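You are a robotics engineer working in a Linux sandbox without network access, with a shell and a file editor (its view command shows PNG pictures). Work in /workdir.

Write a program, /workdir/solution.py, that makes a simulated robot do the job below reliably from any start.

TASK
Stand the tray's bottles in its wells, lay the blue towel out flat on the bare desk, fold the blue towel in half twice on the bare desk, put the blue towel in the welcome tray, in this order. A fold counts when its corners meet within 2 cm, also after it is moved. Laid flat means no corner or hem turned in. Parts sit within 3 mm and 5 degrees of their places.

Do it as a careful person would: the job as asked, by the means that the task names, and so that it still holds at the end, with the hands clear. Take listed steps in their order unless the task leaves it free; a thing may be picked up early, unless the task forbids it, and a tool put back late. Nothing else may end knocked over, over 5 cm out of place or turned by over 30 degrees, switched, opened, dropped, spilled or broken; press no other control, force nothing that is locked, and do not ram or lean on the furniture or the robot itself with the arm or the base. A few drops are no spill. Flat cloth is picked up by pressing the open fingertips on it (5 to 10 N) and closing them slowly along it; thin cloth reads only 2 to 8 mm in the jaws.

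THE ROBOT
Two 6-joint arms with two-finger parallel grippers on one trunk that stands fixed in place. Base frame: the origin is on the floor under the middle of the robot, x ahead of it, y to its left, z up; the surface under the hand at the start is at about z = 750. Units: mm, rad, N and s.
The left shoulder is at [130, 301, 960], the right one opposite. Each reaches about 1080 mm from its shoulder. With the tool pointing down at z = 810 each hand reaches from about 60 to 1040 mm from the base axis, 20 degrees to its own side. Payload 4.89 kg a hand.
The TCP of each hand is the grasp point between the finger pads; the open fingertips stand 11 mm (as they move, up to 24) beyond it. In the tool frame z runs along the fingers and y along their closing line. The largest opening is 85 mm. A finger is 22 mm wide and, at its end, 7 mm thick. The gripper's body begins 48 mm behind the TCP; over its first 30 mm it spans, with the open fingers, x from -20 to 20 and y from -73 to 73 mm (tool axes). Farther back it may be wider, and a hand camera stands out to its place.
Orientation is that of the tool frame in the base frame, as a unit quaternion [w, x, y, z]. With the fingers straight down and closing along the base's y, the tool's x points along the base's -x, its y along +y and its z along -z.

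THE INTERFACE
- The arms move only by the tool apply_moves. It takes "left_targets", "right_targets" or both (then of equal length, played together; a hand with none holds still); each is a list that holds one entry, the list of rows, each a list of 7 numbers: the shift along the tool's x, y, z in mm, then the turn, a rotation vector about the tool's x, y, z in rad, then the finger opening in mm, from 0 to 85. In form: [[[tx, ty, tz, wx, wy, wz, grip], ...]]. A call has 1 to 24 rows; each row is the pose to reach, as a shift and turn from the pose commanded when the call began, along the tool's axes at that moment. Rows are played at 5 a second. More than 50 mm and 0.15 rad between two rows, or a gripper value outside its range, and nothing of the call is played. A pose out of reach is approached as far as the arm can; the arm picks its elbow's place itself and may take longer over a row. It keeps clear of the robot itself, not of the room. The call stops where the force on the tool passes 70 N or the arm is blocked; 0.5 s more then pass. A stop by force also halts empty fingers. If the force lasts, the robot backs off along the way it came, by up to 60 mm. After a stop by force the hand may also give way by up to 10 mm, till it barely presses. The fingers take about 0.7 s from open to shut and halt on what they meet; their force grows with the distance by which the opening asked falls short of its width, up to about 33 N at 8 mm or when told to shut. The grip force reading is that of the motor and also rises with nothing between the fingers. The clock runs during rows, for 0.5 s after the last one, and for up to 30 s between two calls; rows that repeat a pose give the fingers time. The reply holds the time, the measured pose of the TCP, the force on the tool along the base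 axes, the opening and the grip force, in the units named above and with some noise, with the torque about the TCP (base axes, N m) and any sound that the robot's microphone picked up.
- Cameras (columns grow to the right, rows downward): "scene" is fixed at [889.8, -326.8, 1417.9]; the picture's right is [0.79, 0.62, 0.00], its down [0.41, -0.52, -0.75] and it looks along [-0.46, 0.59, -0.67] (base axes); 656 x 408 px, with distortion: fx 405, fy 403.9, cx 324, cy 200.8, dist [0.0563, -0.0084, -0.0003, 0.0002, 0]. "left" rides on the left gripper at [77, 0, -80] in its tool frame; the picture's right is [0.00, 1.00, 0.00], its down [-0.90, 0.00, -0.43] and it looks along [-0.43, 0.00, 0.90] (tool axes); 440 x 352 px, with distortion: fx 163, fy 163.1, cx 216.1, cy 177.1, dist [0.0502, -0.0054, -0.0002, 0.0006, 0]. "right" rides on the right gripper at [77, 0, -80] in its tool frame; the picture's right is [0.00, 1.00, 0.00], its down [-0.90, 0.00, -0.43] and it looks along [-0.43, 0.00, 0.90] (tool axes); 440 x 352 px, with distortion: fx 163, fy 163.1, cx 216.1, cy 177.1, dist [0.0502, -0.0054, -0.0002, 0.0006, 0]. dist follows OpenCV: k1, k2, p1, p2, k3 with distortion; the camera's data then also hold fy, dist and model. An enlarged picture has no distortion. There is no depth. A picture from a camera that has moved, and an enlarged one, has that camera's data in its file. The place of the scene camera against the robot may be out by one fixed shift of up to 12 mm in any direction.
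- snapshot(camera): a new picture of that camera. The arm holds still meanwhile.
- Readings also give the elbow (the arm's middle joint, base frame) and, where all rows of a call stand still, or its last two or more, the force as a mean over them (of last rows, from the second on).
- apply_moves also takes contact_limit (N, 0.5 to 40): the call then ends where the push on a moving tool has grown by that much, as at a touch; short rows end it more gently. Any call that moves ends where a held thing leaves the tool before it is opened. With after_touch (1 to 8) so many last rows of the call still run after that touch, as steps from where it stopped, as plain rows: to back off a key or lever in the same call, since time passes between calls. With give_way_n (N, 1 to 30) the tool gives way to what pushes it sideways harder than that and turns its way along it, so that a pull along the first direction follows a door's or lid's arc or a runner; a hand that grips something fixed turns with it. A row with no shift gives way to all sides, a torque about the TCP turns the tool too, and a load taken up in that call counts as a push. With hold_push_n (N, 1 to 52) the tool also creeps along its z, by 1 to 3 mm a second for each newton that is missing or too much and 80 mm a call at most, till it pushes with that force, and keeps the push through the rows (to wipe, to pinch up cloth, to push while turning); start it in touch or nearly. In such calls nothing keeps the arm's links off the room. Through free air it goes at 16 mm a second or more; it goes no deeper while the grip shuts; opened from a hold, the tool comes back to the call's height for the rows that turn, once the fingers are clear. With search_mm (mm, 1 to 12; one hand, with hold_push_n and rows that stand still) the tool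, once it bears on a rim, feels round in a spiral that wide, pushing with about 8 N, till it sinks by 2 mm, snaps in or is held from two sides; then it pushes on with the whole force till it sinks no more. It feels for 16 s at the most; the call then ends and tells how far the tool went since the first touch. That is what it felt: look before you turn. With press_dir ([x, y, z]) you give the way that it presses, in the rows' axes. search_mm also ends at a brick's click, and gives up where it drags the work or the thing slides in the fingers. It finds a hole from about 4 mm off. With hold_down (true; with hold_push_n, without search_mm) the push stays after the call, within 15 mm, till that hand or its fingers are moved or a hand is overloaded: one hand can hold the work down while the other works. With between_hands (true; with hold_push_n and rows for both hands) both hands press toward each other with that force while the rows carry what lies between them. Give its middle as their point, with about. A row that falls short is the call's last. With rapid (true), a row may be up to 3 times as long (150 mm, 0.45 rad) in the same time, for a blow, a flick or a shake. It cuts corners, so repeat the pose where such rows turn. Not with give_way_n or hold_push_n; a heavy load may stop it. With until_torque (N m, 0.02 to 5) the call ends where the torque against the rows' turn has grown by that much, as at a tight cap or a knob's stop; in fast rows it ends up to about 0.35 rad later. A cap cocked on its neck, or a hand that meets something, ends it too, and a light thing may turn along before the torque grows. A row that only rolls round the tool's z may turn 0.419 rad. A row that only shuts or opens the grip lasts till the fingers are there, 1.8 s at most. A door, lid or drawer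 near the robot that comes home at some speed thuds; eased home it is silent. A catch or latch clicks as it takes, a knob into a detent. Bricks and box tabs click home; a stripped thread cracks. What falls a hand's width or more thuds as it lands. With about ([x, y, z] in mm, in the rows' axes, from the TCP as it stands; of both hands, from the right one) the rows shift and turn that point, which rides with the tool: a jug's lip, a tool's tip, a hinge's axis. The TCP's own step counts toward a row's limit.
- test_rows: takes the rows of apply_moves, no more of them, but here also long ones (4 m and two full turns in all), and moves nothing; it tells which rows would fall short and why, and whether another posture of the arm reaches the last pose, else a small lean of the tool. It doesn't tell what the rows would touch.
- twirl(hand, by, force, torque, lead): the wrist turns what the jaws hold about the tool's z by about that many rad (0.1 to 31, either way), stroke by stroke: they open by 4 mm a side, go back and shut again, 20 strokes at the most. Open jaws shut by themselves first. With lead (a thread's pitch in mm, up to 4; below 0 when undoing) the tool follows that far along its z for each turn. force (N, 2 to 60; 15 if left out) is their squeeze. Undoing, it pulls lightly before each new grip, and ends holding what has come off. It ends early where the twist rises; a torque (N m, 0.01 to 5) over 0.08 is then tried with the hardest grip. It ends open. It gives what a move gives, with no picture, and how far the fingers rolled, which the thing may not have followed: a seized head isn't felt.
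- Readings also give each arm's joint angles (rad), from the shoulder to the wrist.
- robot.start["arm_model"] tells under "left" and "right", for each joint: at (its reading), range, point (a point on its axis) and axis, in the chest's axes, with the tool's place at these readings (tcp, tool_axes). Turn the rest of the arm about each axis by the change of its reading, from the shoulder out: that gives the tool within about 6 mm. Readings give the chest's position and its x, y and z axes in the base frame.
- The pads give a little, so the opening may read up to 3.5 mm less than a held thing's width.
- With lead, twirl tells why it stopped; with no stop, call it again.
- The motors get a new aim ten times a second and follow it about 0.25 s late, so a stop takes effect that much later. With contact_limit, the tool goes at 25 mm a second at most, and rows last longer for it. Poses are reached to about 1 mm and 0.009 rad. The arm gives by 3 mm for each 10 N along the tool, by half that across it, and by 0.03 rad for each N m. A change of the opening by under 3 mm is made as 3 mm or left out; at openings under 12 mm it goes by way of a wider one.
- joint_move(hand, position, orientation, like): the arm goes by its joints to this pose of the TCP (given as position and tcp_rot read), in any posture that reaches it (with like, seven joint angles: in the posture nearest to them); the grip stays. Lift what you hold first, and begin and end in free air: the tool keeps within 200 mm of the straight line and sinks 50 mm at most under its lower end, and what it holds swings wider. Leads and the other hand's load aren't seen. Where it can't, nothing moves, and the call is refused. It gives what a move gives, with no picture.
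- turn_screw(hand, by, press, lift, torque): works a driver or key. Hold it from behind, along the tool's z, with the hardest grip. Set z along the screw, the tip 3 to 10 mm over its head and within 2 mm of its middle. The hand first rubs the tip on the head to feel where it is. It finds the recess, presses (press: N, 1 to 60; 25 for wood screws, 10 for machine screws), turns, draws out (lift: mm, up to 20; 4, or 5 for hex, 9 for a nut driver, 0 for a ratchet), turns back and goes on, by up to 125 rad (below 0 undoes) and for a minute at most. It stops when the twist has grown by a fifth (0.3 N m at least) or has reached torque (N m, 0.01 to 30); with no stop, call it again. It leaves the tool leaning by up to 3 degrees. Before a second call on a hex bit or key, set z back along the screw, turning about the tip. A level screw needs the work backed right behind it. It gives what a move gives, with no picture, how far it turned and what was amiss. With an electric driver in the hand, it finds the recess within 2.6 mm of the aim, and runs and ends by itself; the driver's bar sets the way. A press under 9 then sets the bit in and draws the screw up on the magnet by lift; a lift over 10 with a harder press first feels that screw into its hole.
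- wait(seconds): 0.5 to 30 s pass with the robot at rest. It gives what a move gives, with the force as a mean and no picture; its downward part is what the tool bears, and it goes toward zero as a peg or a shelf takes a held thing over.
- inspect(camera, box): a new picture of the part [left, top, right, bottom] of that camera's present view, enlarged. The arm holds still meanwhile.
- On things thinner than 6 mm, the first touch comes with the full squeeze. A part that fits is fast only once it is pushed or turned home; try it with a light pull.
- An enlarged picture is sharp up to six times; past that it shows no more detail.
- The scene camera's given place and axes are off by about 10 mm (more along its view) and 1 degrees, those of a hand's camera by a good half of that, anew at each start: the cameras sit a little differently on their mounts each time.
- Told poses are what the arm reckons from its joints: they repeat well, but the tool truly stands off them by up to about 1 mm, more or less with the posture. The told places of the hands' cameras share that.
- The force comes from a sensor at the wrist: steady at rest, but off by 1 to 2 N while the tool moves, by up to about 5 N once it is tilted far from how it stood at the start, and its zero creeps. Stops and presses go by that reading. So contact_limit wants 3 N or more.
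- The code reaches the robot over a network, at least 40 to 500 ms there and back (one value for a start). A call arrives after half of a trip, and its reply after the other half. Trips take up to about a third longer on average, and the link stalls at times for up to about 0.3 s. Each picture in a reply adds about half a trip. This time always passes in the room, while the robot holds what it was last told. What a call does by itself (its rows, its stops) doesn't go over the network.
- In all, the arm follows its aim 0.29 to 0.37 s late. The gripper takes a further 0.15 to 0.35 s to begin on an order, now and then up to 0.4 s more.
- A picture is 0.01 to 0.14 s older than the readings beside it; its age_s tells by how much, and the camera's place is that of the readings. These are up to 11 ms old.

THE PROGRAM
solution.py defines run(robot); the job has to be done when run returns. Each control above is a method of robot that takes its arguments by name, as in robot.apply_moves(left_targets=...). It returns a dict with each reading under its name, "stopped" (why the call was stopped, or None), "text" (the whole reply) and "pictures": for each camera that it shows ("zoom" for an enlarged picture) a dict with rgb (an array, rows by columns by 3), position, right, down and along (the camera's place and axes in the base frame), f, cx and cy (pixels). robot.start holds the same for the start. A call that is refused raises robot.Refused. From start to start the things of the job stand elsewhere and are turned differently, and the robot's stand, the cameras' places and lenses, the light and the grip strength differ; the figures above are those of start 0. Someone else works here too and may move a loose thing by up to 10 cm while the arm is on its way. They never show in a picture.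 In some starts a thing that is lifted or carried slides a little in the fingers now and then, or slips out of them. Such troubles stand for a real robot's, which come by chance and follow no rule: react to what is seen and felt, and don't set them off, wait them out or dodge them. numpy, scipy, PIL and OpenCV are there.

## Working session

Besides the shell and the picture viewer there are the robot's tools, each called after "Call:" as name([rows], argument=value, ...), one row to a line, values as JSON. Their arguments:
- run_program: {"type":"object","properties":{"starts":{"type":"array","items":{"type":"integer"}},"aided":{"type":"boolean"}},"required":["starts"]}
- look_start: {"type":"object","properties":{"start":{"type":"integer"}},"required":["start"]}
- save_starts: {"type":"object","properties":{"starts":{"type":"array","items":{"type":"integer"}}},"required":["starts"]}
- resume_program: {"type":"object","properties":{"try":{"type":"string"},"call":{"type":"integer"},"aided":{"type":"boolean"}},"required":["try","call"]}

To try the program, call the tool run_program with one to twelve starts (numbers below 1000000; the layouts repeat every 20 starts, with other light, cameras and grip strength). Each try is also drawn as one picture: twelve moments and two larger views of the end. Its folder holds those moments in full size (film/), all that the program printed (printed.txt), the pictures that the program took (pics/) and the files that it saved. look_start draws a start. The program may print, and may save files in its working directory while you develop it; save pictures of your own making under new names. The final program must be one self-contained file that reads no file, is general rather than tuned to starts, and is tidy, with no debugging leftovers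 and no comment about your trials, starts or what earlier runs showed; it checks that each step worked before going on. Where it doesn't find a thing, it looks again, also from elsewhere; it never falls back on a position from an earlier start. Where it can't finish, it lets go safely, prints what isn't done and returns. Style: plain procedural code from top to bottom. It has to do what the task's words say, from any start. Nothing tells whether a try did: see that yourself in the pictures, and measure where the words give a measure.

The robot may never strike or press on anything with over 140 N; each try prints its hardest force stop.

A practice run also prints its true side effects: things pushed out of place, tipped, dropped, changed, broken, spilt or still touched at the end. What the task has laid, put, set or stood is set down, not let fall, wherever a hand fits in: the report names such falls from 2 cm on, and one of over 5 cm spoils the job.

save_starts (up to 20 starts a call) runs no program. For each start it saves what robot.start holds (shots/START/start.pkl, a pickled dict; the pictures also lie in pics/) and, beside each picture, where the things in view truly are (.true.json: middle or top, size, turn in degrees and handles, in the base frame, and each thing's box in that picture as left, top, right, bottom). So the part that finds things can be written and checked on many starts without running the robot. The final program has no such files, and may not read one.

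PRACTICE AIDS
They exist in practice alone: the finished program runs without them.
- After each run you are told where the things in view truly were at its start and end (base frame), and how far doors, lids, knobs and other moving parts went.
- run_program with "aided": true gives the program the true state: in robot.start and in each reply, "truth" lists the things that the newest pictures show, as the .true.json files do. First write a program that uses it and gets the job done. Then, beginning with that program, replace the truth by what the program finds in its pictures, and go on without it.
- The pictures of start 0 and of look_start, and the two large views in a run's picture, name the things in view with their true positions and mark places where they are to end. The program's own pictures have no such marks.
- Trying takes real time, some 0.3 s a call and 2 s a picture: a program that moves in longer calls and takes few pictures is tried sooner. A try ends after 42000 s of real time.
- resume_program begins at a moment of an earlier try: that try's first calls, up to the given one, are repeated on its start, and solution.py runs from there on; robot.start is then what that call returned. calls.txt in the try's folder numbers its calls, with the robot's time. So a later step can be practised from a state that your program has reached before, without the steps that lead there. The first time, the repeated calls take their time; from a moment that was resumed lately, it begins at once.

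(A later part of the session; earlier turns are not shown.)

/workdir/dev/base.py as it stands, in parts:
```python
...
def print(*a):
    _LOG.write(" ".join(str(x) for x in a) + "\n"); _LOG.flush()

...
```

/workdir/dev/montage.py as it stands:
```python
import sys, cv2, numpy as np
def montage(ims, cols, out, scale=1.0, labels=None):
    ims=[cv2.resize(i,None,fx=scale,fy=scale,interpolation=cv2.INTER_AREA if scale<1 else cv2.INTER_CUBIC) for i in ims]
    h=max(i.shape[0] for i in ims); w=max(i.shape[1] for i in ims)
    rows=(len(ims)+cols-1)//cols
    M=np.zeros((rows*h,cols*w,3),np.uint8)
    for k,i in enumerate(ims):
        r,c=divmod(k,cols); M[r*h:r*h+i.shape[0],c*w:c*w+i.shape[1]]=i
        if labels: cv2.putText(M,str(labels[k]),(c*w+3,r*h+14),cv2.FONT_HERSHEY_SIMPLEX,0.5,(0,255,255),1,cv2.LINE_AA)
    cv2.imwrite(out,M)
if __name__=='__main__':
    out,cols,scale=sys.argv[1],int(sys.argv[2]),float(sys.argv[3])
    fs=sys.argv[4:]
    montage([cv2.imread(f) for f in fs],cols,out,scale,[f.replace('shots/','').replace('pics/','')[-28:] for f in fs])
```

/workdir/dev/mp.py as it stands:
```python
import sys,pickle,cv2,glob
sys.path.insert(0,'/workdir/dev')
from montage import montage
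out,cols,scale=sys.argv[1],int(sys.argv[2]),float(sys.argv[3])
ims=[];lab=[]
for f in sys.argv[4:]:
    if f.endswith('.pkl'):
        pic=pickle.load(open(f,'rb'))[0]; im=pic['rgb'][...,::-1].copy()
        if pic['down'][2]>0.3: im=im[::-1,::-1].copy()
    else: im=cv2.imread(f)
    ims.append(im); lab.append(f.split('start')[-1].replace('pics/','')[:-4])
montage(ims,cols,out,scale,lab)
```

Call:
run_program(starts=[0,1,3,4,6,8,11,13,15,18], aided=true)

```text
start 0: the program ran to its end; ended at 250 s after 88 calls; force stops 0; side effects: none; picture: runs/008_start0/film.png
truly, at the start (base frame, mm): welcome tray middle [592.0, 103.0, 764.0], turned -86.0 degrees; mouthwash bottle middle [565.0, 206.0, 798.0], turned -86.0 degrees; mouthwash bottle middle [615.0, 138.0, 798.0], turned -86.0 degrees; mouthwash bottle middle [580.0, 63.0, 798.0], turned -86.0 degrees; blue towel middle [641.0, 472.0, 771.0], its own corners [[656.0, 516.0, 753.0], [717.0, 399.0, 753.0], [638.0, 362.0, 753.0], [549.0, 562.0, 753.0]], 29% lying open; bare desk top [665.0, 294.0, 750.0], turned -90.0 degrees; welcome tray top [590.0, 136.0, 756.0], turned -86.0 degrees; white box middle [863.0, 50.0, 825.0], turned -93.0 degrees
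truly, at the end (base frame, mm): welcome tray middle [592.0, 103.0, 764.0], turned -86.0 degrees; mouthwash bottle middle [565.0, 206.0, 798.0], turned -86.0 degrees; mouthwash bottle middle [615.0, 138.0, 798.0], turned -86.0 degrees; mouthwash bottle middle [580.0, 63.0, 798.0], turned -86.0 degrees; blue towel middle [668.0, 506.0, 759.0], its own corners [[763.0, 319.0, 785.0], [522.0, 590.0, 753.0], [750.0, 741.0, 767.0], [528.0, 421.0, 753.0]], 53% lying open; bare desk top [665.0, 294.0, 750.0], turned -90.0 degrees; welcome tray top [590.0, 136.0, 756.0], turned -86.0 degrees; white box middle [863.0, 50.0, 825.0], turned -93.0 degrees

start 1: the program crashed; ended at 53 s after 25 calls; force stops 0; side effects: wel towel is still touched; picture: runs/008_start1/film.png
truly, at the start (base frame, mm): welcome tray middle [497.0, 210.0, 764.0], turned -94.0 degrees; mouthwash bottle middle [485.0, 316.0, 798.0], turned -94.0 degrees; mouthwash bottle middle [525.0, 241.0, 798.0], turned -94.0 degrees; mouthwash bottle middle [479.0, 172.0, 798.0], turned -94.0 degrees; blue towel middle [519.0, 466.0, 772.0], its own corners [[527.0, 509.0, 753.0], [595.0, 401.0, 753.0], [514.0, 347.0, 790.0], [412.0, 546.0, 753.0]], 30% lying open; bare desk top [565.0, 294.0, 750.0], turned -90.0 degrees; welcome tray top [500.0, 243.0, 756.0], turned -94.0 degrees; white box middle [763.0, 50.0, 825.0], turned -93.0 degrees
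truly, at the end (base frame, mm): welcome tray middle [497.0, 210.0, 764.0], turned -94.0 degrees; mouthwash bottle middle [485.0, 316.0, 798.0], turned -94.0 degrees; mouthwash bottle middle [525.0, 241.0, 798.0], turned -94.0 degrees; mouthwash bottle middle [479.0, 172.0, 798.0], turned -94.0 degrees; blue towel middle [324.0, 522.0, 959.0], its own corners [[332.0, 622.0, 784.0], [324.0, 328.0, 998.0], [333.0, 426.0, 887.0], [302.0, 678.0, 1011.0]], 16% lying open; bare desk top [565.0, 294.0, 750.0], turned -90.0 degrees; welcome tray top [500.0, 243.0, 756.0], turned -94.0 degrees
Traceback (most recent call last):
  File "solution.py", line 405, in run
    unfold()
    ~~~~~~^^
  File "solution.py", line 338, in unfold
    w = stretch(-30, 330, 490, 1040)
  File "solution.py", line 278, in stretch
    go("left", W(-45, yr + hi, z), speed=20, contact_limit=3); show("taut")
    ~~^^^^^^^^^^^^^^^^^^^^^^^^^^^^^^^^^^^^^^^^^^^^^^^^^^^^^^^
  File "solution.py", line 78, in go
    return route({h: [(p, R, g)]}, **kw)
  File "solution.py", line 75, in route
    return play(paths, **kw)
  File "solution.py", line 52, in play
    r = note(S["robot"].apply_moves(**args, **kw))
             ~~~~~~~~~~~~~~~~~~~~~~^^^^^^^^^^^^^^
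Refused: row 1 steps farther than a row can; nothing moved

start 3: the program ran to its end; ended at 346 s after 141 calls; force stops 0; side effects: none; picture: runs/008_start3/film.png
truly, at the start (base frame, mm): welcome tray middle [647.0, 2.0, 764.0], turned -94.0 degrees; mouthwash bottle middle [633.0, 108.0, 798.0], turned -94.0 degrees; mouthwash bottle middle [673.0, 34.0, 798.0], turned -94.0 degrees; mouthwash bottle middle [629.0, -36.0, 798.0], turned -94.0 degrees; blue towel middle [664.0, 366.0, 770.0], its own corners [[672.0, 411.0, 753.0], [738.0, 304.0, 753.0], [665.0, 242.0, 761.0], [562.0, 442.0, 753.0]], 30% lying open; bare desk top [715.0, 194.0, 750.0], turned -90.0 degrees; welcome tray top [649.0, 35.0, 756.0], turned -94.0 degrees; white box middle [912.0, -50.0, 825.0], turned -93.0 degrees
truly, at the end (base frame, mm): welcome tray middle [647.0, 2.0, 764.0], turned -94.0 degrees; mouthwash bottle middle [633.0, 108.0, 798.0], turned -94.0 degrees; mouthwash bottle middle [673.0, 34.0, 798.0], turned -94.0 degrees; mouthwash bottle middle [629.0, -36.0, 798.0], turned -94.0 degrees; blue towel middle [612.0, 304.0, 765.0], its own corners [[679.0, 273.0, 797.0], [691.0, 230.0, 753.0], [674.0, 219.0, 753.0], [674.0, 278.0, 776.0]], 23% lying open; bare desk top [715.0, 194.0, 750.0], turned -90.0 degrees; welcome tray top [649.0, 35.0, 756.0], turned -94.0 degrees; white box middle [912.0, -50.0, 825.0], turned -93.0 degrees

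start 4: the program ran to its end; ended at 222 s after 94 calls; force stops 0; side effects: none; picture: runs/008_start4/film.png
truly, at the start (base frame, mm): welcome tray middle [575.0, 53.0, 764.0], turned -89.0 degrees; mouthwash bottle middle [552.0, 158.0, 798.0], turned -89.0 degrees; mouthwash bottle middle [599.0, 87.0, 798.0], turned -89.0 degrees; mouthwash bottle middle [561.0, 14.0, 798.0], turned -89.0 degrees; blue towel middle [635.0, 427.0, 771.0], its own corners [[638.0, 474.0, 753.0], [706.0, 362.0, 753.0], [641.0, 311.0, 754.0], [526.0, 510.0, 753.0]], 28% lying open; bare desk top [665.0, 244.0, 750.0], turned -90.0 degrees; welcome tray top [574.0, 86.0, 756.0], turned -89.0 degrees; white box middle [862.0, 0.0, 825.0], turned -93.0 degrees
truly, at the end (base frame, mm): welcome tray middle [575.0, 53.0, 764.0], turned -89.0 degrees; mouthwash bottle middle [552.0, 158.0, 798.0], turned -89.0 degrees; mouthwash bottle middle [599.0, 87.0, 798.0], turned -89.0 degrees; mouthwash bottle middle [561.0, 14.0, 798.0], turned -89.0 degrees; blue towel middle [574.0, 347.0, 770.0], its own corners [[583.0, 331.0, 802.0], [659.0, 358.0, 793.0], [665.0, 294.0, 753.0], [618.0, 307.0, 763.0]], 21% lying open; bare desk top [665.0, 244.0, 750.0], turned -90.0 degrees; welcome tray top [574.0, 86.0, 756.0], turned -89.0 degrees; white box middle [862.0, 0.0, 825.0], turned -93.0 degrees

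start 6: the program ran to its end; ended at 138 s after 53 calls; force stops 0; side effects: none; picture: runs/008_start6/film.png
truly, at the start (base frame, mm): welcome tray middle [629.0, 148.0, 764.0], turned -84.0 degrees; mouthwash bottle middle [598.0, 250.0, 798.0], turned -84.0 degrees; mouthwash bottle middle [650.0, 183.0, 798.0], turned -84.0 degrees; mouthwash bottle middle [618.0, 107.0, 798.0], turned -84.0 degrees; blue towel middle [717.0, 511.0, 771.0], its own corners [[723.0, 557.0, 753.0], [794.0, 447.0, 753.0], [730.0, 392.0, 758.0], [614.0, 594.0, 754.0]], 29% lying open; bare desk top [715.0, 344.0, 750.0], turned -90.0 degrees; welcome tray top [625.0, 180.0, 756.0], turned -84.0 degrees
truly, at the end (base frame, mm): welcome tray middle [629.0, 148.0, 764.0], turned -84.0 degrees; mouthwash bottle middle [598.0, 250.0, 798.0], turned -84.0 degrees; mouthwash bottle middle [650.0, 183.0, 798.0], turned -84.0 degrees; mouthwash bottle middle [618.0, 107.0, 798.0], turned -84.0 degrees; blue towel middle [617.0, 768.0, 757.0], its own corners [[781.0, 808.0, 761.0], [506.0, 903.0, 755.0], [453.0, 694.0, 673.0], [575.0, 729.0, 779.0]], 47% lying open; bare desk top [715.0, 344.0, 750.0], turned -90.0 degrees; welcome tray top [625.0, 180.0, 756.0], turned -84.0 degrees; white box middle [913.0, 100.0, 825.0], turned -93.0 degrees

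start 8: the program ran to its end; ended at 229 s after 95 calls; force stops 0; side effects: none; picture: runs/008_start8/film.png
truly, at the start (base frame, mm): welcome tray middle [587.0, 2.0, 764.0], turned -92.0 degrees; mouthwash bottle middle [570.0, 108.0, 798.0], turned -92.0 degrees; mouthwash bottle middle [613.0, 35.0, 798.0], turned -92.0 degrees; mouthwash bottle middle [571.0, -36.0, 798.0], turned -92.0 degrees; blue towel middle [620.0, 375.0, 772.0], its own corners [[626.0, 423.0, 753.0], [694.0, 312.0, 753.0], [633.0, 253.0, 771.0], [517.0, 467.0, 753.0]], 30% lying open; bare desk top [665.0, 194.0, 750.0], turned -90.0 degrees; welcome tray top [588.0, 35.0, 756.0], turned -92.0 degrees
truly, at the end (base frame, mm): welcome tray middle [587.0, 2.0, 764.0], turned -92.0 degrees; mouthwash bottle middle [570.0, 108.0, 798.0], turned -92.0 degrees; mouthwash bottle middle [613.0, 35.0, 798.0], turned -92.0 degrees; mouthwash bottle middle [571.0, -36.0, 798.0], turned -92.0 degrees; blue towel middle [575.0, 320.0, 764.0], its own corners [[641.0, 255.0, 799.0], [649.0, 222.0, 753.0], [633.0, 214.0, 753.0], [590.0, 402.0, 765.0]], 29% lying open; bare desk top [665.0, 194.0, 750.0], turned -90.0 degrees; welcome tray top [588.0, 35.0, 756.0], turned -92.0 degrees; white box middle [862.0, -50.0, 825.0], turned -93.0 degrees

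start 11: the program ran to its end; ended at 189 s after 69 calls; force stops 0; side effects: none; picture: runs/008_start11/film.png
truly, at the start (base frame, mm): welcome tray middle [497.0, -68.0, 764.0], turned -94.0 degrees; mouthwash bottle middle [484.0, 38.0, 798.0], turned -94.0 degrees; mouthwash bottle middle [524.0, -37.0, 798.0], turned -94.0 degrees; mouthwash bottle middle [479.0, -106.0, 798.0], turned -94.0 degrees; blue towel middle [510.0, 312.0, 770.0], its own corners [[518.0, 358.0, 753.0], [584.0, 251.0, 754.0], [512.0, 190.0, 762.0], [403.0, 392.0, 753.0]], 31% lying open; bare desk top [565.0, 144.0, 750.0], turned -90.0 degrees; welcome tray top [499.0, -35.0, 756.0], turned -94.0 degrees; white box middle [762.0, -100.0, 825.0], turned -93.0 degrees; thick USB cable middle [870.0, 116.0, 759.0]
truly, at the end (base frame, mm): welcome tray middle [497.0, -68.0, 764.0], turned -94.0 degrees; mouthwash bottle middle [484.0, 38.0, 798.0], turned -94.0 degrees; mouthwash bottle middle [524.0, -37.0, 798.0], turned -94.0 degrees; mouthwash bottle middle [479.0, -106.0, 798.0], turned -94.0 degrees; blue towel middle [566.0, 176.0, 769.0], its own corners [[381.0, 141.0, 753.0], [497.0, 144.0, 761.0], [569.0, 209.0, 785.0], [605.0, 180.0, 753.0]], 29% lying open; bare desk top [565.0, 144.0, 750.0], turned -90.0 degrees; welcome tray top [499.0, -35.0, 756.0], turned -94.0 degrees; white box middle [762.0, -100.0, 825.0], turned -93.0 degrees

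start 13: the program ran to its end; ended at 208 s after 89 calls; force stops 0; side effects: none; picture: runs/008_start13/film.png
truly, at the start (base frame, mm): welcome tray middle [517.0, 40.0, 764.0], turned -90.0 degrees; mouthwash bottle middle [496.0, 145.0, 798.0], turned -90.0 degrees; mouthwash bottle middle [542.0, 73.0, 798.0], turned -90.0 degrees; mouthwash bottle middle [502.0, 1.0, 798.0], turned -90.0 degrees; blue towel middle [605.0, 416.0, 771.0], its own corners [[613.0, 463.0, 753.0], [676.0, 350.0, 754.0], [613.0, 300.0, 755.0], [508.0, 508.0, 753.0]], 30% lying open; bare desk top [615.0, 244.0, 750.0], turned -90.0 degrees; welcome tray top [517.0, 73.0, 756.0], turned -90.0 degrees; white box middle [812.0, 0.0, 825.0], turned -93.0 degrees
truly, at the end (base frame, mm): welcome tray middle [517.0, 40.0, 764.0], turned -90.0 degrees; mouthwash bottle middle [496.0, 145.0, 798.0], turned -90.0 degrees; mouthwash bottle middle [542.0, 73.0, 798.0], turned -90.0 degrees; mouthwash bottle middle [502.0, 1.0, 798.0], turned -90.0 degrees; blue towel middle [490.0, 300.0, 747.0], its own corners [[397.0, 161.0, 754.0], [736.0, 269.0, 759.0], [469.0, 230.0, 754.0], [384.0, 393.0, 624.0]], 46% lying open; bare desk top [615.0, 244.0, 750.0], turned -90.0 degrees; welcome tray top [517.0, 73.0, 756.0], turned -90.0 degrees; white box middle [812.0, 0.0, 825.0], turned -93.0 degrees

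start 15: the program ran to its end; ended at 197 s after 68 calls; force stops 0; side effects: none; picture: runs/008_start15/film.png
truly, at the start (base frame, mm): welcome tray middle [552.0, 70.0, 764.0], turned -93.0 degrees; mouthwash bottle middle [537.0, 175.0, 798.0], turned -93.0 degrees; mouthwash bottle middle [579.0, 101.0, 798.0], turned -93.0 degrees; mouthwash bottle middle [536.0, 31.0, 798.0], turned -93.0 degrees; blue towel middle [599.0, 384.0, 770.0], its own corners [[608.0, 431.0, 753.0], [671.0, 322.0, 754.0], [608.0, 260.0, 757.0], [505.0, 478.0, 753.0]], 31% lying open; bare desk top [615.0, 194.0, 750.0], turned -90.0 degrees; welcome tray top [554.0, 103.0, 756.0], turned -93.0 degrees; white box middle [812.0, -50.0, 825.0], turned -93.0 degrees
truly, at the end (base frame, mm): welcome tray middle [552.0, 70.0, 764.0], turned -93.0 degrees; mouthwash bottle middle [537.0, 175.0, 798.0], turned -93.0 degrees; mouthwash bottle middle [579.0, 101.0, 798.0], turned -93.0 degrees; mouthwash bottle middle [536.0, 31.0, 798.0], turned -93.0 degrees; blue towel middle [482.0, 685.0, 744.0], its own corners [[454.0, 740.0, 753.0], [371.0, 643.0, 596.0], [377.0, 754.0, 754.0], [722.0, 684.0, 768.0]], 45% lying open; bare desk top [615.0, 194.0, 750.0], turned -90.0 degrees; welcome tray top [554.0, 103.0, 756.0], turned -93.0 degrees; white box middle [812.0, -50.0, 825.0], turned -93.0 degrees

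start 18: the program ran to its end; ended at 224 s after 92 calls; force stops 0; side effects: none; picture: runs/008_start18/film.png
truly, at the start (base frame, mm): welcome tray middle [558.0, -6.0, 764.0], turned 93.0 degrees; mouthwash bottle middle [583.0, -110.0, 798.0], turned 93.0 degrees; mouthwash bottle middle [534.0, -40.0, 798.0], turned 93.0 degrees; mouthwash bottle middle [571.0, 34.0, 798.0], turned 93.0 degrees; blue towel middle [585.0, 377.0, 771.0], its own corners [[588.0, 424.0, 753.0], [656.0, 312.0, 753.0], [591.0, 261.0, 754.0], [476.0, 460.0, 753.0]], 28% lying open; bare desk top [615.0, 194.0, 750.0], turned -90.0 degrees; welcome tray top [559.0, -39.0, 756.0], turned 93.0 degrees
truly, at the end (base frame, mm): welcome tray middle [558.0, -6.0, 764.0], turned 93.0 degrees; mouthwash bottle middle [583.0, -110.0, 798.0], turned 93.0 degrees; mouthwash bottle middle [534.0, -40.0, 798.0], turned 93.0 degrees; mouthwash bottle middle [571.0, 34.0, 798.0], turned 93.0 degrees; blue towel middle [660.0, 374.0, 761.0], its own corners [[471.0, 504.0, 767.0], [623.0, 425.0, 770.0], [667.0, 199.0, 782.0], [685.0, 501.0, 784.0]], 42% lying open; bare desk top [615.0, 194.0, 750.0], turned -90.0 degrees; welcome tray top [559.0, -39.0, 756.0], turned 93.0 degrees; white box middle [812.0, -50.0, 825.0], turned -93.0 degrees
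```

```bash
cd /workdir; for s in 3 4 ; do echo == $s; cut -c1-190 runs/008_start$s/log.txt | sed 's/F=\[[^]]*\]//g'; done
```

```text
== 3
 survey heap area 35924
  heap: open 0.3 top 819.0 oc [[170, 237, 753], [236, 130, 753], [163, 68, 761], [60, 268, 753]]
  tip err 45.0
[pinch] t=14.1  |l [219, 105, 790] o=4.8  |r [60, -260, 1020] o=85.1 
  hang tip [93, 60, 898] L 372 true dists [366.  63. 218. 431.] o 4.8
  hang: open 0.12 top 1262.0 oc [[132, 89, 894], [141, 161, 1194], [138, 241, 1057], [106, 132, 825]]
 survey line area 44750
  line: open 0.38 top 794.0 oc [[201, 101, 794], [210, 438, 756], [276, 389, 753], [173, 135, 753]]
  tip err 14.0
[pinch] t=47.7  |l [202, 112, 785] o=8.0  |r [14, -160, 1010] o=85.1 
  hang tip [79, 115, 890] L 380 true dists [ 20. 373. 337.  49.] o 7.7
  hang: open 0.11 top 1274.0 oc [[130, 143, 1274], [70, 98, 891], [187, 138, 923], [146, 125, 1216]]
 survey line area 46485
  line: open 0.39 top 798.0 oc [[151, 500, 779], [135, 118, 758], [287, 118, 753], [223, 426, 773]]
  tip err 64.0
[pinch] t=82.7  |l [200, 124, 788] o=6.4  |r [15, -160, 1010] o=85.1 
  hang tip [132, 168, 849] L 421 true dists [422. 156.  86. 377.] o 6.4
  hang: open 0.1 top 1278.0 oc [[138, 188, 835], [101, 233, 1126], [141, 235, 1247], [111, 130, 879]]
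 survey line area 51100
  line: open 0.42 top 777.0 oc [[236, 120, 753], [143, 496, 753], [123, 500, 771], [170, 123, 764]]
  tip err 27.0
[pinch] t=117.9  |l [217, 112, 787] o=7.7  |r [15, -160, 1009] o=85.1 
  hang tip [143, 209, 857] L 413 true dists [139. 415. 396. 110.] o 6.4
  hang: open 0.12 top 1262.0 oc [[72, 132, 1130], [141, 209, 844], [162, 164, 861], [97, 111, 1157]]
  trail: open 0.24 top 965.0 oc [[350, 17, 841], [68, 108, 753], [64, 20, 753], [280, 45, 860]]
  tip [37, 103] [ 0.9  -0.45] err 32.0
[pinch] t=143.9  |l [320, 85, 974] o=6.4  |r [59, 89, 788] o=6.7 
[taut] t=151.5 stopped in row 4 (left hand): the force on the tool changed by as much |l [-46, 306, 1039] o=6.4  |r [-46, -27, 1041] o=6.1 
  w 334
  diag: open 0.16 top 1030.0 oc [[6, 294, 891], [-72, -45, 977], [-11, -32, 867], [-20, 224, 957]]
[laid] t=158.1  |l [250, 302, 851] o=6.4  |r [250, -30, 851] o=6.1 
 survey peaks area 42718
  peaks: open 0.32 top 839.0 oc [[171, 284, 753], [225, -60, 810], [156, -12, 794], [280, 223, 753]]
  peak [169, 283] [ 0.76 -0.65] err 2.0 from C 323.0
[pinch] t=178.6  |l [188, 268, 782] o=0.0  |r [251, -30, 850] o=6.1 
[pinch] t=193.2  |l [196, 261, 792] o=4.0  |r [250, -30, 850] o=6.1 
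[taut] t=201.3 stopped in row 12 (left hand): the force on the tool changed by as muc |l [-44, 355, 1090] o=4.0  |r [-44, 45, 1090] o=6.1 
  w 309
  stretched: open 0.18 top 1092.0 oc [[-70, 387, 945], [-82, 23, 1047], [-34, 44, 897], [-55, 429, 975]]
[laid] t=209.6  |l [305, 350, 791] o=4.0  |r [305, 44, 791] o=5.6 
 survey flat area 60848
  flat: open 0.52 top 795.0 oc [[171, 376, 753], [283, 10, 759], [171, 35, 753], [208, 428, 758]]
  quad [[169, 34], [207, 429], [331, 407], [335, 14]]
[pinch] t=246.5  |l [231, 413, 781] o=4.8  |r [193, 40, 781] o=4.5 
[taut] t=259.1 stopped in row 7 (left hand): the force on the tool changed by as much |l [-45, 427, 1090] o=4.8  |r [-45, 46, 1090] o=4.5 
  w 381
  stretched: open 0.11 top 1076.0 oc [[-53, 432, 810], [-66, 36, 810], [-53, 37, 1052], [-53, 434, 1051]]
[laid] t=269.1  |l [304, 422, 790] o=4.8  |r [306, 44, 790] o=4.5 
 survey flat area 117826
  flat: open 0.99 top 757.0 oc [[56, 426, 753], [70, 27, 754], [364, 41, 753], [352, 431, 753]]
[pinch] t=301.8  |l [79, 411, 782] o=3.5  |r [89, 37, 779] o=4.5 
  pulled: open 0.91 top 782.0 oc [[-82, 426, 769], [-79, 34, 756], [183, 39, 754], [172, 437, 753]]
[fold1] t=308.2  |l [142, 422, 786] o=3.5  |r [153, 54, 785] o=4.5 
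  f1hold: open 0.5 top 774.0 oc [[140, 437, 759], [141, 49, 758], [187, 41, 753], [175, 439, 753]]
 survey half area 57387
  half: open 0.49 top 778.0 oc [[119, 439, 776], [127, 50, 772], [173, 40, 753], [163, 437, 753]]
[pinch] t=333.7  |l [90, 405, 785] o=7.7  |r [60, -260, 1019] o=85.1 
  f2top: open 0.28 top 924.0 oc [[163, 275, 912], [192, 63, 753], [175, 51, 753], [161, 263, 878]]
[fold2] t=339.5  |l [99, 74, 795] o=7.7  |r [60, -260, 1019] o=85.1 
  f2hold: open 0.23 top 797.0 oc [[170, 102, 796], [191, 53, 753], [174, 41, 753], [166, 106, 776]]
 survey quarter area 26830
  quarter: open 0.23 top 797.0 oc [[177, 99, 797], [189, 56, 753], [172, 45, 753], [172, 104, 776]]
== 4
 survey heap area 31164
  heap: open 0.28 top 821.0 oc [[186, 254, 753], [254, 142, 753], [189, 91, 754], [74, 290, 753]]
  tip err 47.0
[pinch] t=15.0  |l [236, 115, 784] o=4.0  |r [60, -260, 1020] o=85.1 
  hang tip [121, 124, 828] L 442 true dists [378.  56. 209. 444.] o 4.0
  hang: open 0.12 top 1264.0 oc [[85, 89, 885], [137, 155, 1200], [213, 213, 1074], [122, 144, 811]]
  trail: open 0.29 top 996.0 oc [[103, 15, 753], [328, 90, 932], [346, 131, 787], [63, 80, 753]]
  tip [61, 77] [0.89 0.46] err 4.0
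[pinch] t=44.9  |l [320, 85, 1002] o=4.0  |r [82, 83, 784] o=2.4 
[taut] t=55.7 stopped in row 16 (left hand): the force on the tool changed by as muc |l [-45, 352, 1040] o=4.4  |r [-45, -29, 1040] o=2.4 
  w 381
  diag: open 0.15 top 1033.0 oc [[-45, 101, 735], [-42, 349, 970], [-54, 214, 888], [-4, -43, 967]]
[laid] t=62.8  |l [251, 348, 851] o=4.4  |r [250, -29, 850] o=2.0 
 survey peaks area 71229
  peaks: open 0.58 top 833.0 oc [[11, 128, 753], [277, 346, 769], [179, 208, 759], [211, -28, 763]]
  peak [19, 125] [ 0.99 -0.14] err 9.0 from C 277.0
[pinch] t=86.4  |l [44, 121, 780] o=4.8  |r [250, -29, 850] o=2.0 
[taut] t=95.4 stopped in row 14 (left hand): the force on the tool changed by as muc |l [-45, 360, 1090] o=4.8  |r [-44, 46, 1090] o=2.0 
  w 313
  stretched: open 0.12 top 1083.0 oc [[-54, 352, 1053], [-39, 285, 728], [-46, 0, 789], [-54, 112, 994]]
[laid] t=104.6  |l [305, 354, 790] o=4.8  |r [305, 46, 790] o=1.1 
 survey flat area 91891
  flat: open 0.83 top 779.0 oc [[303, 369, 772], [-27, 284, 752], [40, -1, 753], [234, 103, 758]]
  quad [[45, -1], [-17, 277], [325, 358], [325, 63]]
overhang
[pinch] t=133.7  |l [7, 262, 782] o=4.4  |r [69, 10, 780] o=3.5 
[taut] t=139.8 stopped in row 3 (left hand): the force on the tool changed by as much |l [-46, 316, 1090] o=4.4  |r [-48, 48, 1092] o=3.5 
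  w 267
  stretched: open 0.23 top 1078.0 oc [[26, 344, 753], [-64, 328, 1052], [-57, 45, 1052], [30, 50, 754]]
[laid] t=149.0  |l [305, 313, 791] o=4.4  |r [306, 48, 791] o=3.5 
 survey flat area 108377
  flat: open 0.98 top 757.0 oc [[-37, 316, 742], [356, 345, 753], [382, 61, 753], [-6, 21, 753]]
[pinch] t=179.8  |l [0, 289, 782] o=3.3  |r [22, 34, 780] o=3.5 
  pulled: open 0.93 top 787.0 oc [[-155, 322, 767], [199, 341, 753], [214, 45, 753], [-144, 30, 753]]
[fold1] t=187.3  |l [170, 326, 787] o=3.3  |r [185, 61, 787] o=3.5 
  f1hold: open 0.49 top 780.0 oc [[151, 354, 768], [211, 343, 753], [223, 47, 753], [173, 59, 757]]
 survey half area 53750
  half: open 0.49 top 776.0 oc [[132, 355, 765], [200, 343, 753], [210, 48, 753], [159, 61, 771]]
[pinch] t=208.7  |l [112, 301, 784] o=7.3  |r [59, -259, 1020] o=85.1 
  f2top: open 0.27 top 925.0 oc [[130, 226, 893], [180, 239, 859], [212, 64, 753], [174, 78, 780]]
[fold2] t=214.4  |l [122, 82, 795] o=7.3  |r [59, -259, 1020] o=85.1 
  f2hold: open 0.2 top 809.0 oc [[128, 114, 790], [195, 136, 792], [212, 62, 753], [166, 75, 760]]
 survey quarter area 23279
  quarter: open 0.21 top 818.0 oc [[131, 111, 802], [207, 138, 793], [213, 74, 753], [166, 87, 763]]
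```

```bash
cd /workdir && python3 dev/mp.py view/a.png 6 0.6 $(for s in 3 4 8 13 18; do ls runs/008_start$s/*_{peaks,flat,half,quarter}.pkl 2>/dev/null; done); python3 -c "
import cv2;print(cv2.imread('/workdir/view/a.png').shape)"
```

```text
(844, 1584, 3)
```

View /workdir/view/a.png

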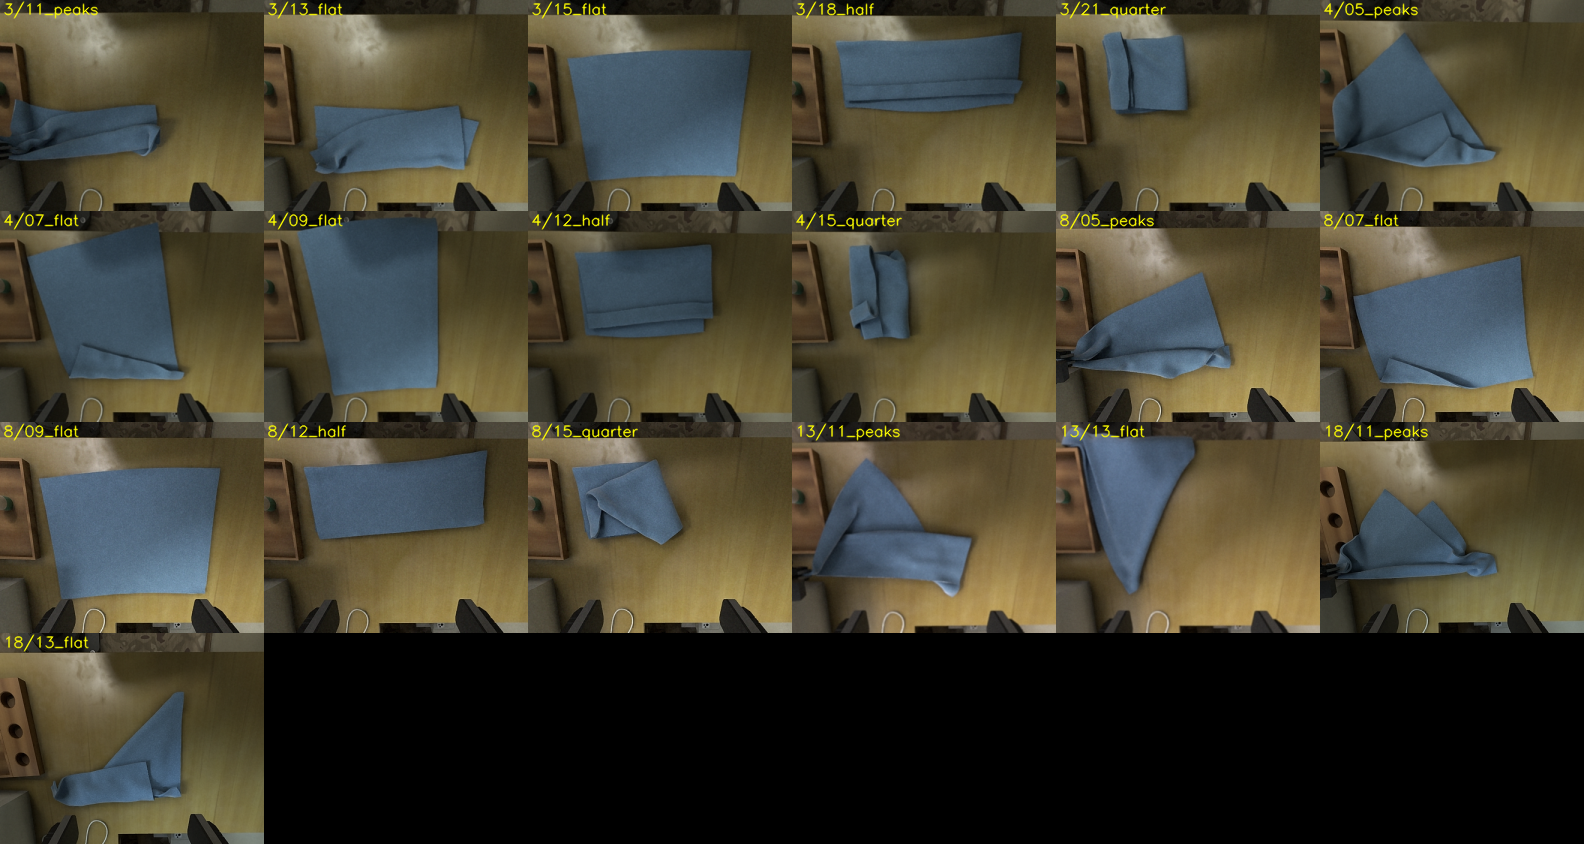

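```bash
cd /workdir && for s in 0 1 6 11 13 15 18 8; do echo == $s; grep -v "heap\|survey\|hang:\|line:\|laid\|f2\|trail:\|pulled" runs/008_start$s/log.txt | sed 's/F=\[[^]]*\]//g; s/the force on the tool changed[^|]*//; s/, /,/g' | cut -c1-150; done
```

```text
== 0
  tip err 34.0
[pinch] t=19.1  |l [234,117,794] o=7.7  |r [60,-260,1020] o=85.1 
  hang tip [151,153,821] L 449 true dists [382.  63. 206. 442.] o 7.2
  tip [68,66] [ 1.   -0.05] err 10.0
[pinch] t=54.1  |l [319,84,1008] o=7.2  |r [93,58,792] o=6.4 
[taut] t=63.0 stopped in row 6 (left hand): |l [-46,314,1039] o=6.7  |r [-47,-27,1040] o=5.6 
  w 341
  diag: open 0.15 top 1034.0 oc [[-52,-73,987],[-17,296,975],[-58,333,815],[-63,-57,819]]
  peaks: open 0.69 top 842.0 oc [[250,-79,796],[305,298,753],[88,328,753],[74,-41,760]]
  peak [79,327] [ 0.68 -0.73] err 9.0 from C 394.0
[pinch] t=93.2  |l [96,309,781] o=5.1  |r [251,-29,850] o=5.6 
[taut] t=107.8  |l [-45,445,1090] o=3.2  |r [-45,45,1090] o=5.6 
  w 400
  stretched: open 0.2 top 1082.0 oc [[-56,-18,1043],[-44,308,835],[-46,447,1065],[-43,127,875]]
  flat: open 0.6 top 777.0 oc [[297,-26,758],[78,300,753],[298,462,772],[125,122,753]]
  quad [[121,122],[72,303],[296,470],[316,0]]
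[pinch] t=152.2  |l [97,287,780] o=5.6  |r [144,123,782] o=4.0 
[taut] t=165.8  |l [-46,445,1090] o=5.1  |r [-45,44,1090] o=4.0 
  w 401
  stretched: open 0.19 top 1081.0 oc [[-77,136,858],[-47,452,1063],[-15,334,836],[-56,37,1057]]
  flat: open 0.56 top 785.0 oc [[98,145,757],[289,476,763],[81,323,753],[324,55,785]]
  quad [[91,146],[77,330],[294,480],[319,38]]
[pinch] t=214.8  |l [102,313,781] o=4.5  |r [116,147,782] o=3.5 
[taut] t=228.2  |l [-45,445,1090] o=4.0  |r [-45,45,1090] o=3.5 
  w 400
  stretched: open 0.25 top 1075.0 oc [[-47,33,1064],[17,322,833],[-48,462,1055],[-12,147,847]]
  flat: open 0.53 top 785.0 oc [[311,44,785],[70,315,753],[298,466,767],[76,146,753]]
== 1
  tip err 29.0
[pinch] t=16.3  |l [65,173,780] o=6.7  |r [60,-260,1020] o=85.3 
  hang tip [142,161,826] L 444 true dists [256. 434. 317.  20.] o 6.1
  tip [81,115] [ 0.93 -0.38] err 63.0
[pinch] t=45.3  |l [321,86,1005] o=6.1  |r [104,93,781] o=8.4 
== 6
  tip err 41.0
[pinch] t=19.0  |l [274,103,782] o=4.4  |r [60,-260,1020] o=85.1 
  hang tip [117,126,818] L 452 true dists [373.  59. 221. 443.] o 4.4
  tip [89,83] [ 1.   -0.04] err 30.0
[pinch] t=51.6  |l [320,85,1011] o=4.4  |r [113,68,781] o=6.7 
[taut] t=61.3 stopped in row 13 (left hand): |l [-44,344,1040] o=4.4  |r [-44,-29,1040] o=6.7 
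  w 373
  diag: open 0.16 top 1038.0 oc [[-12,56,775],[-34,316,981],[-49,193,886],[-56,-49,1020]]
  peaks: open 0.46 top 847.0 oc [[65,74,755],[289,303,753],[192,182,759],[247,-43,823]]
  peak [75,76] [1.   0.06] err 10.0 from C 204.0
[pinch] t=90.8 stopped in row 1 (left hand): the held thing left the tool; the comman |l [100,77,781] o=0.0  |r [250,-30,850] o=6.3 
[pinch] t=103.0  |l [109,78,780] o=4.1  |r [250,-30,850] o=6.3 
[taut] t=115.9  |l [-45,445,1090] o=4.1  |r [-46,44,1090] o=0.0 
  w 401
  stretched: open 0.11 top 1075.0 oc [[-57,465,1032],[-74,539,747],[-57,399,636],[-96,411,827]]
  flat: open 0.47 top 793.0 oc [[279,485,761],[4,580,755],[-49,371,673],[73,406,779]]
== 11
  tip err 37.0
[pinch] t=18.4  |l [219,128,790] o=6.8  |r [60,-260,1020] o=85.2 
  hang tip [105,152,821] L 449 true dists [389.  63. 200. 445.] o 6.4
  tip [66,99] [ 0.98 -0.21] err 7.0
[pinch] t=52.3  |l [320,84,1010] o=6.4  |r [90,90,781] o=7.2 
[taut] t=66.9 stopped in row 8 (left hand): |l [-45,412,1039] o=6.4  |r [-45,-28,1040] o=7.2 
  w 440
  diag: open 0.16 top 1027.0 oc [[-45,90,812],[-31,409,967],[-67,266,888],[-54,-25,1004]]
  peaks: open 0.47 top 836.0 oc [[64,53,754],[252,303,754],[180,216,760],[244,-30,814]]
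  peak [71,51] [0.98 0.22] err 7.0 from C 197.0
[pinch] t=92.7  |l [94,55,780] o=2.0  |r [250,-30,850] o=7.2 
[taut] t=106.0  |l [-45,445,1090] o=0.0  |r [-45,45,1090] o=7.2 
  w 400
  stretched: open 0.13 top 1075.0 oc [[-56,105,834],[-90,64,608],[11,97,753],[-56,47,1056]]
  flat: open 0.59 top 783.0 oc [[189,260,753],[-36,68,640],[-22,100,739],[327,20,783]]
  quad [[-4,-21],[-11,144],[196,248],[341,6]]
overhang
[pinch] t=154.3  |l [16,134,782] o=0.0  |r [15,-15,782] o=6.0 
[taut] t=167.6  |l [-46,445,1090] o=0.0  |r [-44,46,1090] o=4.4 
  w 399
  stretched: open 0.13 top 1078.0 oc [[-32,94,733],[-58,26,903],[-91,86,971],[47,67,755]]
  flat: open 0.29 top 801.0 oc [[29,37,753],[145,40,761],[217,105,785],[253,76,753]]
== 13
  tip err 35.0
[pinch] t=16.8  |l [262,131,786] o=4.8  |r [60,-260,1020] o=85.2 
  hang tip [102,43,873] L 397 true dists [375.  84. 217. 438.] o 4.8
  tip err 16.0
[pinch] t=47.8  |l [194,112,784] o=7.9  |r [50,-169,1010] o=85.2 
  hang tip [119,90,888] L 382 true dists [ 19. 356. 324.  22.] o 6.7
  tip err 75.0
[pinch] t=82.9  |l [174,126,783] o=6.7  |r [50,-169,1010] o=85.2 
  hang tip [118,132,848] L 422 true dists [376.  84. 171. 396.] o 6.0
  tip err 10.0
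[pinch] t=113.8  |l [180,124,788] o=6.5  |r [49,-170,1011] o=85.2 
  hang tip [103,159,865] L 405 true dists [ 19. 375. 347.  40.] o 5.5
  tip [41,47] [1.   0.07] err 7.0
[pinch] t=143.7  |l [320,85,965] o=5.3  |r [65,45,783] o=2.9 
[taut] t=151.8 stopped in row 5 (left hand): |l [-44,312,1040] o=5.5  |r [-44,-28,1040] o=2.9 
  w 340
  diag: open 0.15 top 1043.0 oc [[-46,328,1030],[-44,-21,1043],[5,64,792],[-29,308,988]]
  peaks: open 0.5 top 852.0 oc [[306,311,767],[250,-21,852],[20,101,753],[345,299,753]]
  peak [25,108] [ 1.   -0.03] err 8.0 from C 263.0
[pinch] t=181.1  |l [49,107,780] o=4.8  |r [250,-28,850] o=2.9 
[taut] t=188.4 stopped in row 8 (left hand): the held thing left the tool; the comman |l [-44,345,1090] o=2.9  |r [-45,45,1090] o=2.9 
  w 300
  stretched: open 0.11 top 1093.0 oc [[-112,77,713],[-45,53,1093],[54,72,831],[-46,160,605]]
  flat: open 0.46 top 771.0 oc [[-5,-44,754],[334,64,759],[67,25,754],[-18,188,624]]
== 15
  tip err 31.0
[pinch] t=19.5  |l [110,249,782] o=6.4  |r [60,-260,1020] o=85.2 
  hang tip [158,169,822] L 448 true dists [258. 430. 316.  25.] o 6.4
  tip [64,86] [ 0.97 -0.25] err 60.0
[pinch] t=56.0  |l [319,85,1007] o=6.4  |r [87,76,785] o=6.0 
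[taut] t=66.2 stopped in row 13 (left hand): |l [-45,340,1040] o=6.0  |r [-44,-29,1040] o=3.2 
  w 369
  diag: open 0.19 top 1034.0 oc [[-25,271,780],[-48,-59,971],[-15,57,903],[-64,345,984]]
  peaks: open 0.57 top 844.0 oc [[73,282,753],[236,-51,772],[223,50,753],[257,329,758]]
  peak [65,279] [ 0.87 -0.5 ] err 8.0 from C 359.0
[pinch] t=97.7  |l [86,267,781] o=3.2  |r [250,-30,850] o=2.8 
[taut] t=111.8  |l [-45,444,1090] o=2.4  |r [-45,45,1090] o=2.8 
  w 400
  stretched: open 0.17 top 1085.0 oc [[-45,447,1065],[-57,79,1003],[-76,-9,914],[-34,356,804]]
  flat: open 0.81 top 791.0 oc [[316,456,755],[249,82,759],[175,-5,782],[45,351,753]]
  quad [[170,-27],[36,350],[312,458],[340,34]]
[pinch] t=159.0 stopped in row 1 (right hand): the held thing left the tool; the comma |l [60,334,781] o=5.6  |r [196,-17,805] o=0.0 
[taut] t=173.2  |l [-46,445,1090] o=5.6  |r [-45,45,1090] o=0.0 
  w 400
  stretched: open 0.22 top 1078.0 oc [[16,507,813],[-45,356,764],[-172,385,738],[-47,455,1066]]
  flat: open 0.45 top 777.0 oc [[52,500,753],[-31,403,596],[-25,514,754],[320,444,768]]
== 18
  tip err 41.0
[pinch] t=18.1  |l [236,127,784] o=6.3  |r [60,-260,1020] o=85.0 
  hang tip [87,50,887] L 383 true dists [372.  60. 215. 435.] o 5.9
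  tip err 12.0
[pinch] t=50.0  |l [215,103,785] o=6.6  |r [42,-168,1009] o=85.0 
  hang tip [158,192,877] L 393 true dists [ 29. 371. 351.  49.] o 6.6
  tip err 2.0
[pinch] t=84.4  |l [179,122,786] o=4.5  |r [41,-169,1010] o=85.0 
  hang tip [120,159,862] L 408 true dists [436. 159.   5. 363.] o 3.8
  tip err 5.0
[pinch] t=116.3 stopped in row 1 (left hand): the held thing left the tool; the comman |l [252,90,781] o=0.0  |r [42,-167,1010] o=85.0 
[pinch] t=128.0  |l [247,98,781] o=3.8  |r [42,-167,1010] o=85.0 
  hang tip [70,119,856] L 414 true dists [ 35. 351. 443. 255.] o 3.5
  tip [30,115] [ 0.94 -0.33] err 15.0
[pinch] t=157.4  |l [321,85,975] o=3.5  |r [53,103,781] o=3.8 
[taut] t=167.6 stopped in row 13 (left hand): |l [-44,342,1040] o=3.5  |r [-45,-29,1040] o=3.8 
  w 371
  diag: open 0.13 top 1031.0 oc [[-35,343,992],[-59,103,811],[-61,-1,1008],[-29,204,818]]
  peaks: open 0.43 top 839.0 oc [[283,346,753],[82,76,760],[237,-2,819],[107,182,758]]
  peak [112,183] [ 0.99 -0.1 ] err 5.0 from C 253.0
[pinch] t=194.3  |l [135,180,780] o=3.8  |r [250,-29,850] o=3.8 
[taut] t=202.2 stopped in row 7 (left hand): |l [-44,335,1090] o=3.8  |r [-45,47,1091] o=3.8 
  w 288
  stretched: open 0.19 top 1082.0 oc [[-34,371,820],[-86,269,989],[-61,76,1061],[-51,330,1057]]
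  flat: open 0.42 top 798.0 oc [[69,340,767],[221,261,770],[265,35,782],[283,337,784]]
== 8
  tip err 32.0
[pinch] t=18.1  |l [76,311,782] o=6.5  |r [60,-260,1020] o=85.3 
  hang tip [138,159,811] L 459 true dists [256. 443. 319.  41.] o 5.9
  tip [60,94] [ 0.99 -0.11] err 53.0
[pinch] t=50.2  |l [320,85,1019] o=5.9  |r [84,88,783] o=7.3 
[taut] t=60.5 stopped in row 18 (left hand): |l [-45,362,1040] o=5.9  |r [-45,-29,1039] o=7.3 
  w 390
  diag: open 0.18 top 1033.0 oc [[-34,260,787],[-49,-60,999],[-27,72,880],[-65,352,993]]
  peaks: open 0.51 top 844.0 oc [[74,257,753],[244,-62,813],[187,55,753],[240,327,758]]
  peak [73,257] [ 0.92 -0.39] err 1.0 from C 336.0
[pinch] t=88.8  |l [96,248,780] o=4.9  |r [250,-29,850] o=6.8 
[taut] t=102.0 stopped in row 9 (left hand): |l [-45,440,1089] o=2.4  |r [-45,47,1090] o=6.8 
  w 394
  stretched: open 0.11 top 1082.0 oc [[-51,442,1046],[-55,55,1023],[-67,-11,877],[-46,375,795]]
  flat: open 0.91 top 776.0 oc [[328,443,759],[271,68,760],[125,0,753],[45,373,757]]
  quad [[125,3],[43,374],[322,444],[336,42]]
[pinch] t=139.3  |l [67,358,781] o=4.3  |r [149,14,782] o=4.1 
[taut] t=149.7 stopped in row 24 (left hand): |l [-45,407,1090] o=4.3  |r [-45,45,1090] o=4.1 
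  w 361
  stretched: open 0.12 top 1078.0 oc [[-39,419,797],[-28,24,812],[-52,27,1049],[-48,418,1061]]
  flat: open 0.99 top 760.0 oc [[46,416,753],[67,18,755],[359,33,753],[342,422,758]]
[pinch] t=185.2  |l [68,400,781] o=4.3  |r [90,34,780] o=4.3 
[fold1] t=191.5  |l [133,414,786] o=4.3  |r [159,47,787] o=4.3 
  f1hold: open 0.49 top 775.0 oc [[132,428,759],[145,36,761],[194,32,753],[167,428,758]]
  half: open 0.5 top 768.0 oc [[160,432,765],[197,41,753],[180,33,753],[156,428,753]]
[pinch] t=217.2  |l [87,397,784] o=4.9  |r [60,-259,1020] o=85.3 
[fold2] t=223.1  |l [115,73,793] o=4.9  |r [60,-259,1020] o=85.3 
  quarter: open 0.29 top 803.0 oc [[189,84,799],[197,51,753],[181,43,753],[138,231,765]]
```

```bash
cd /workdir && python3 dev/mp.py view/a.png 4 1.0 runs/008_start0/01_heap.pkl runs/008_start0/*_{peaks,flat}.pkl runs/008_start6/*_peaks.pkl runs/008_start11/*_peaks.pkl runs/008_start15/*_{peaks,flat}.pkl runs/008_start18/*_line.pkl | head; python3 -c "
import cv2;print(cv2.imread('/workdir/view/a.png').shape)"
```

```text
(1404, 1760, 3)
```

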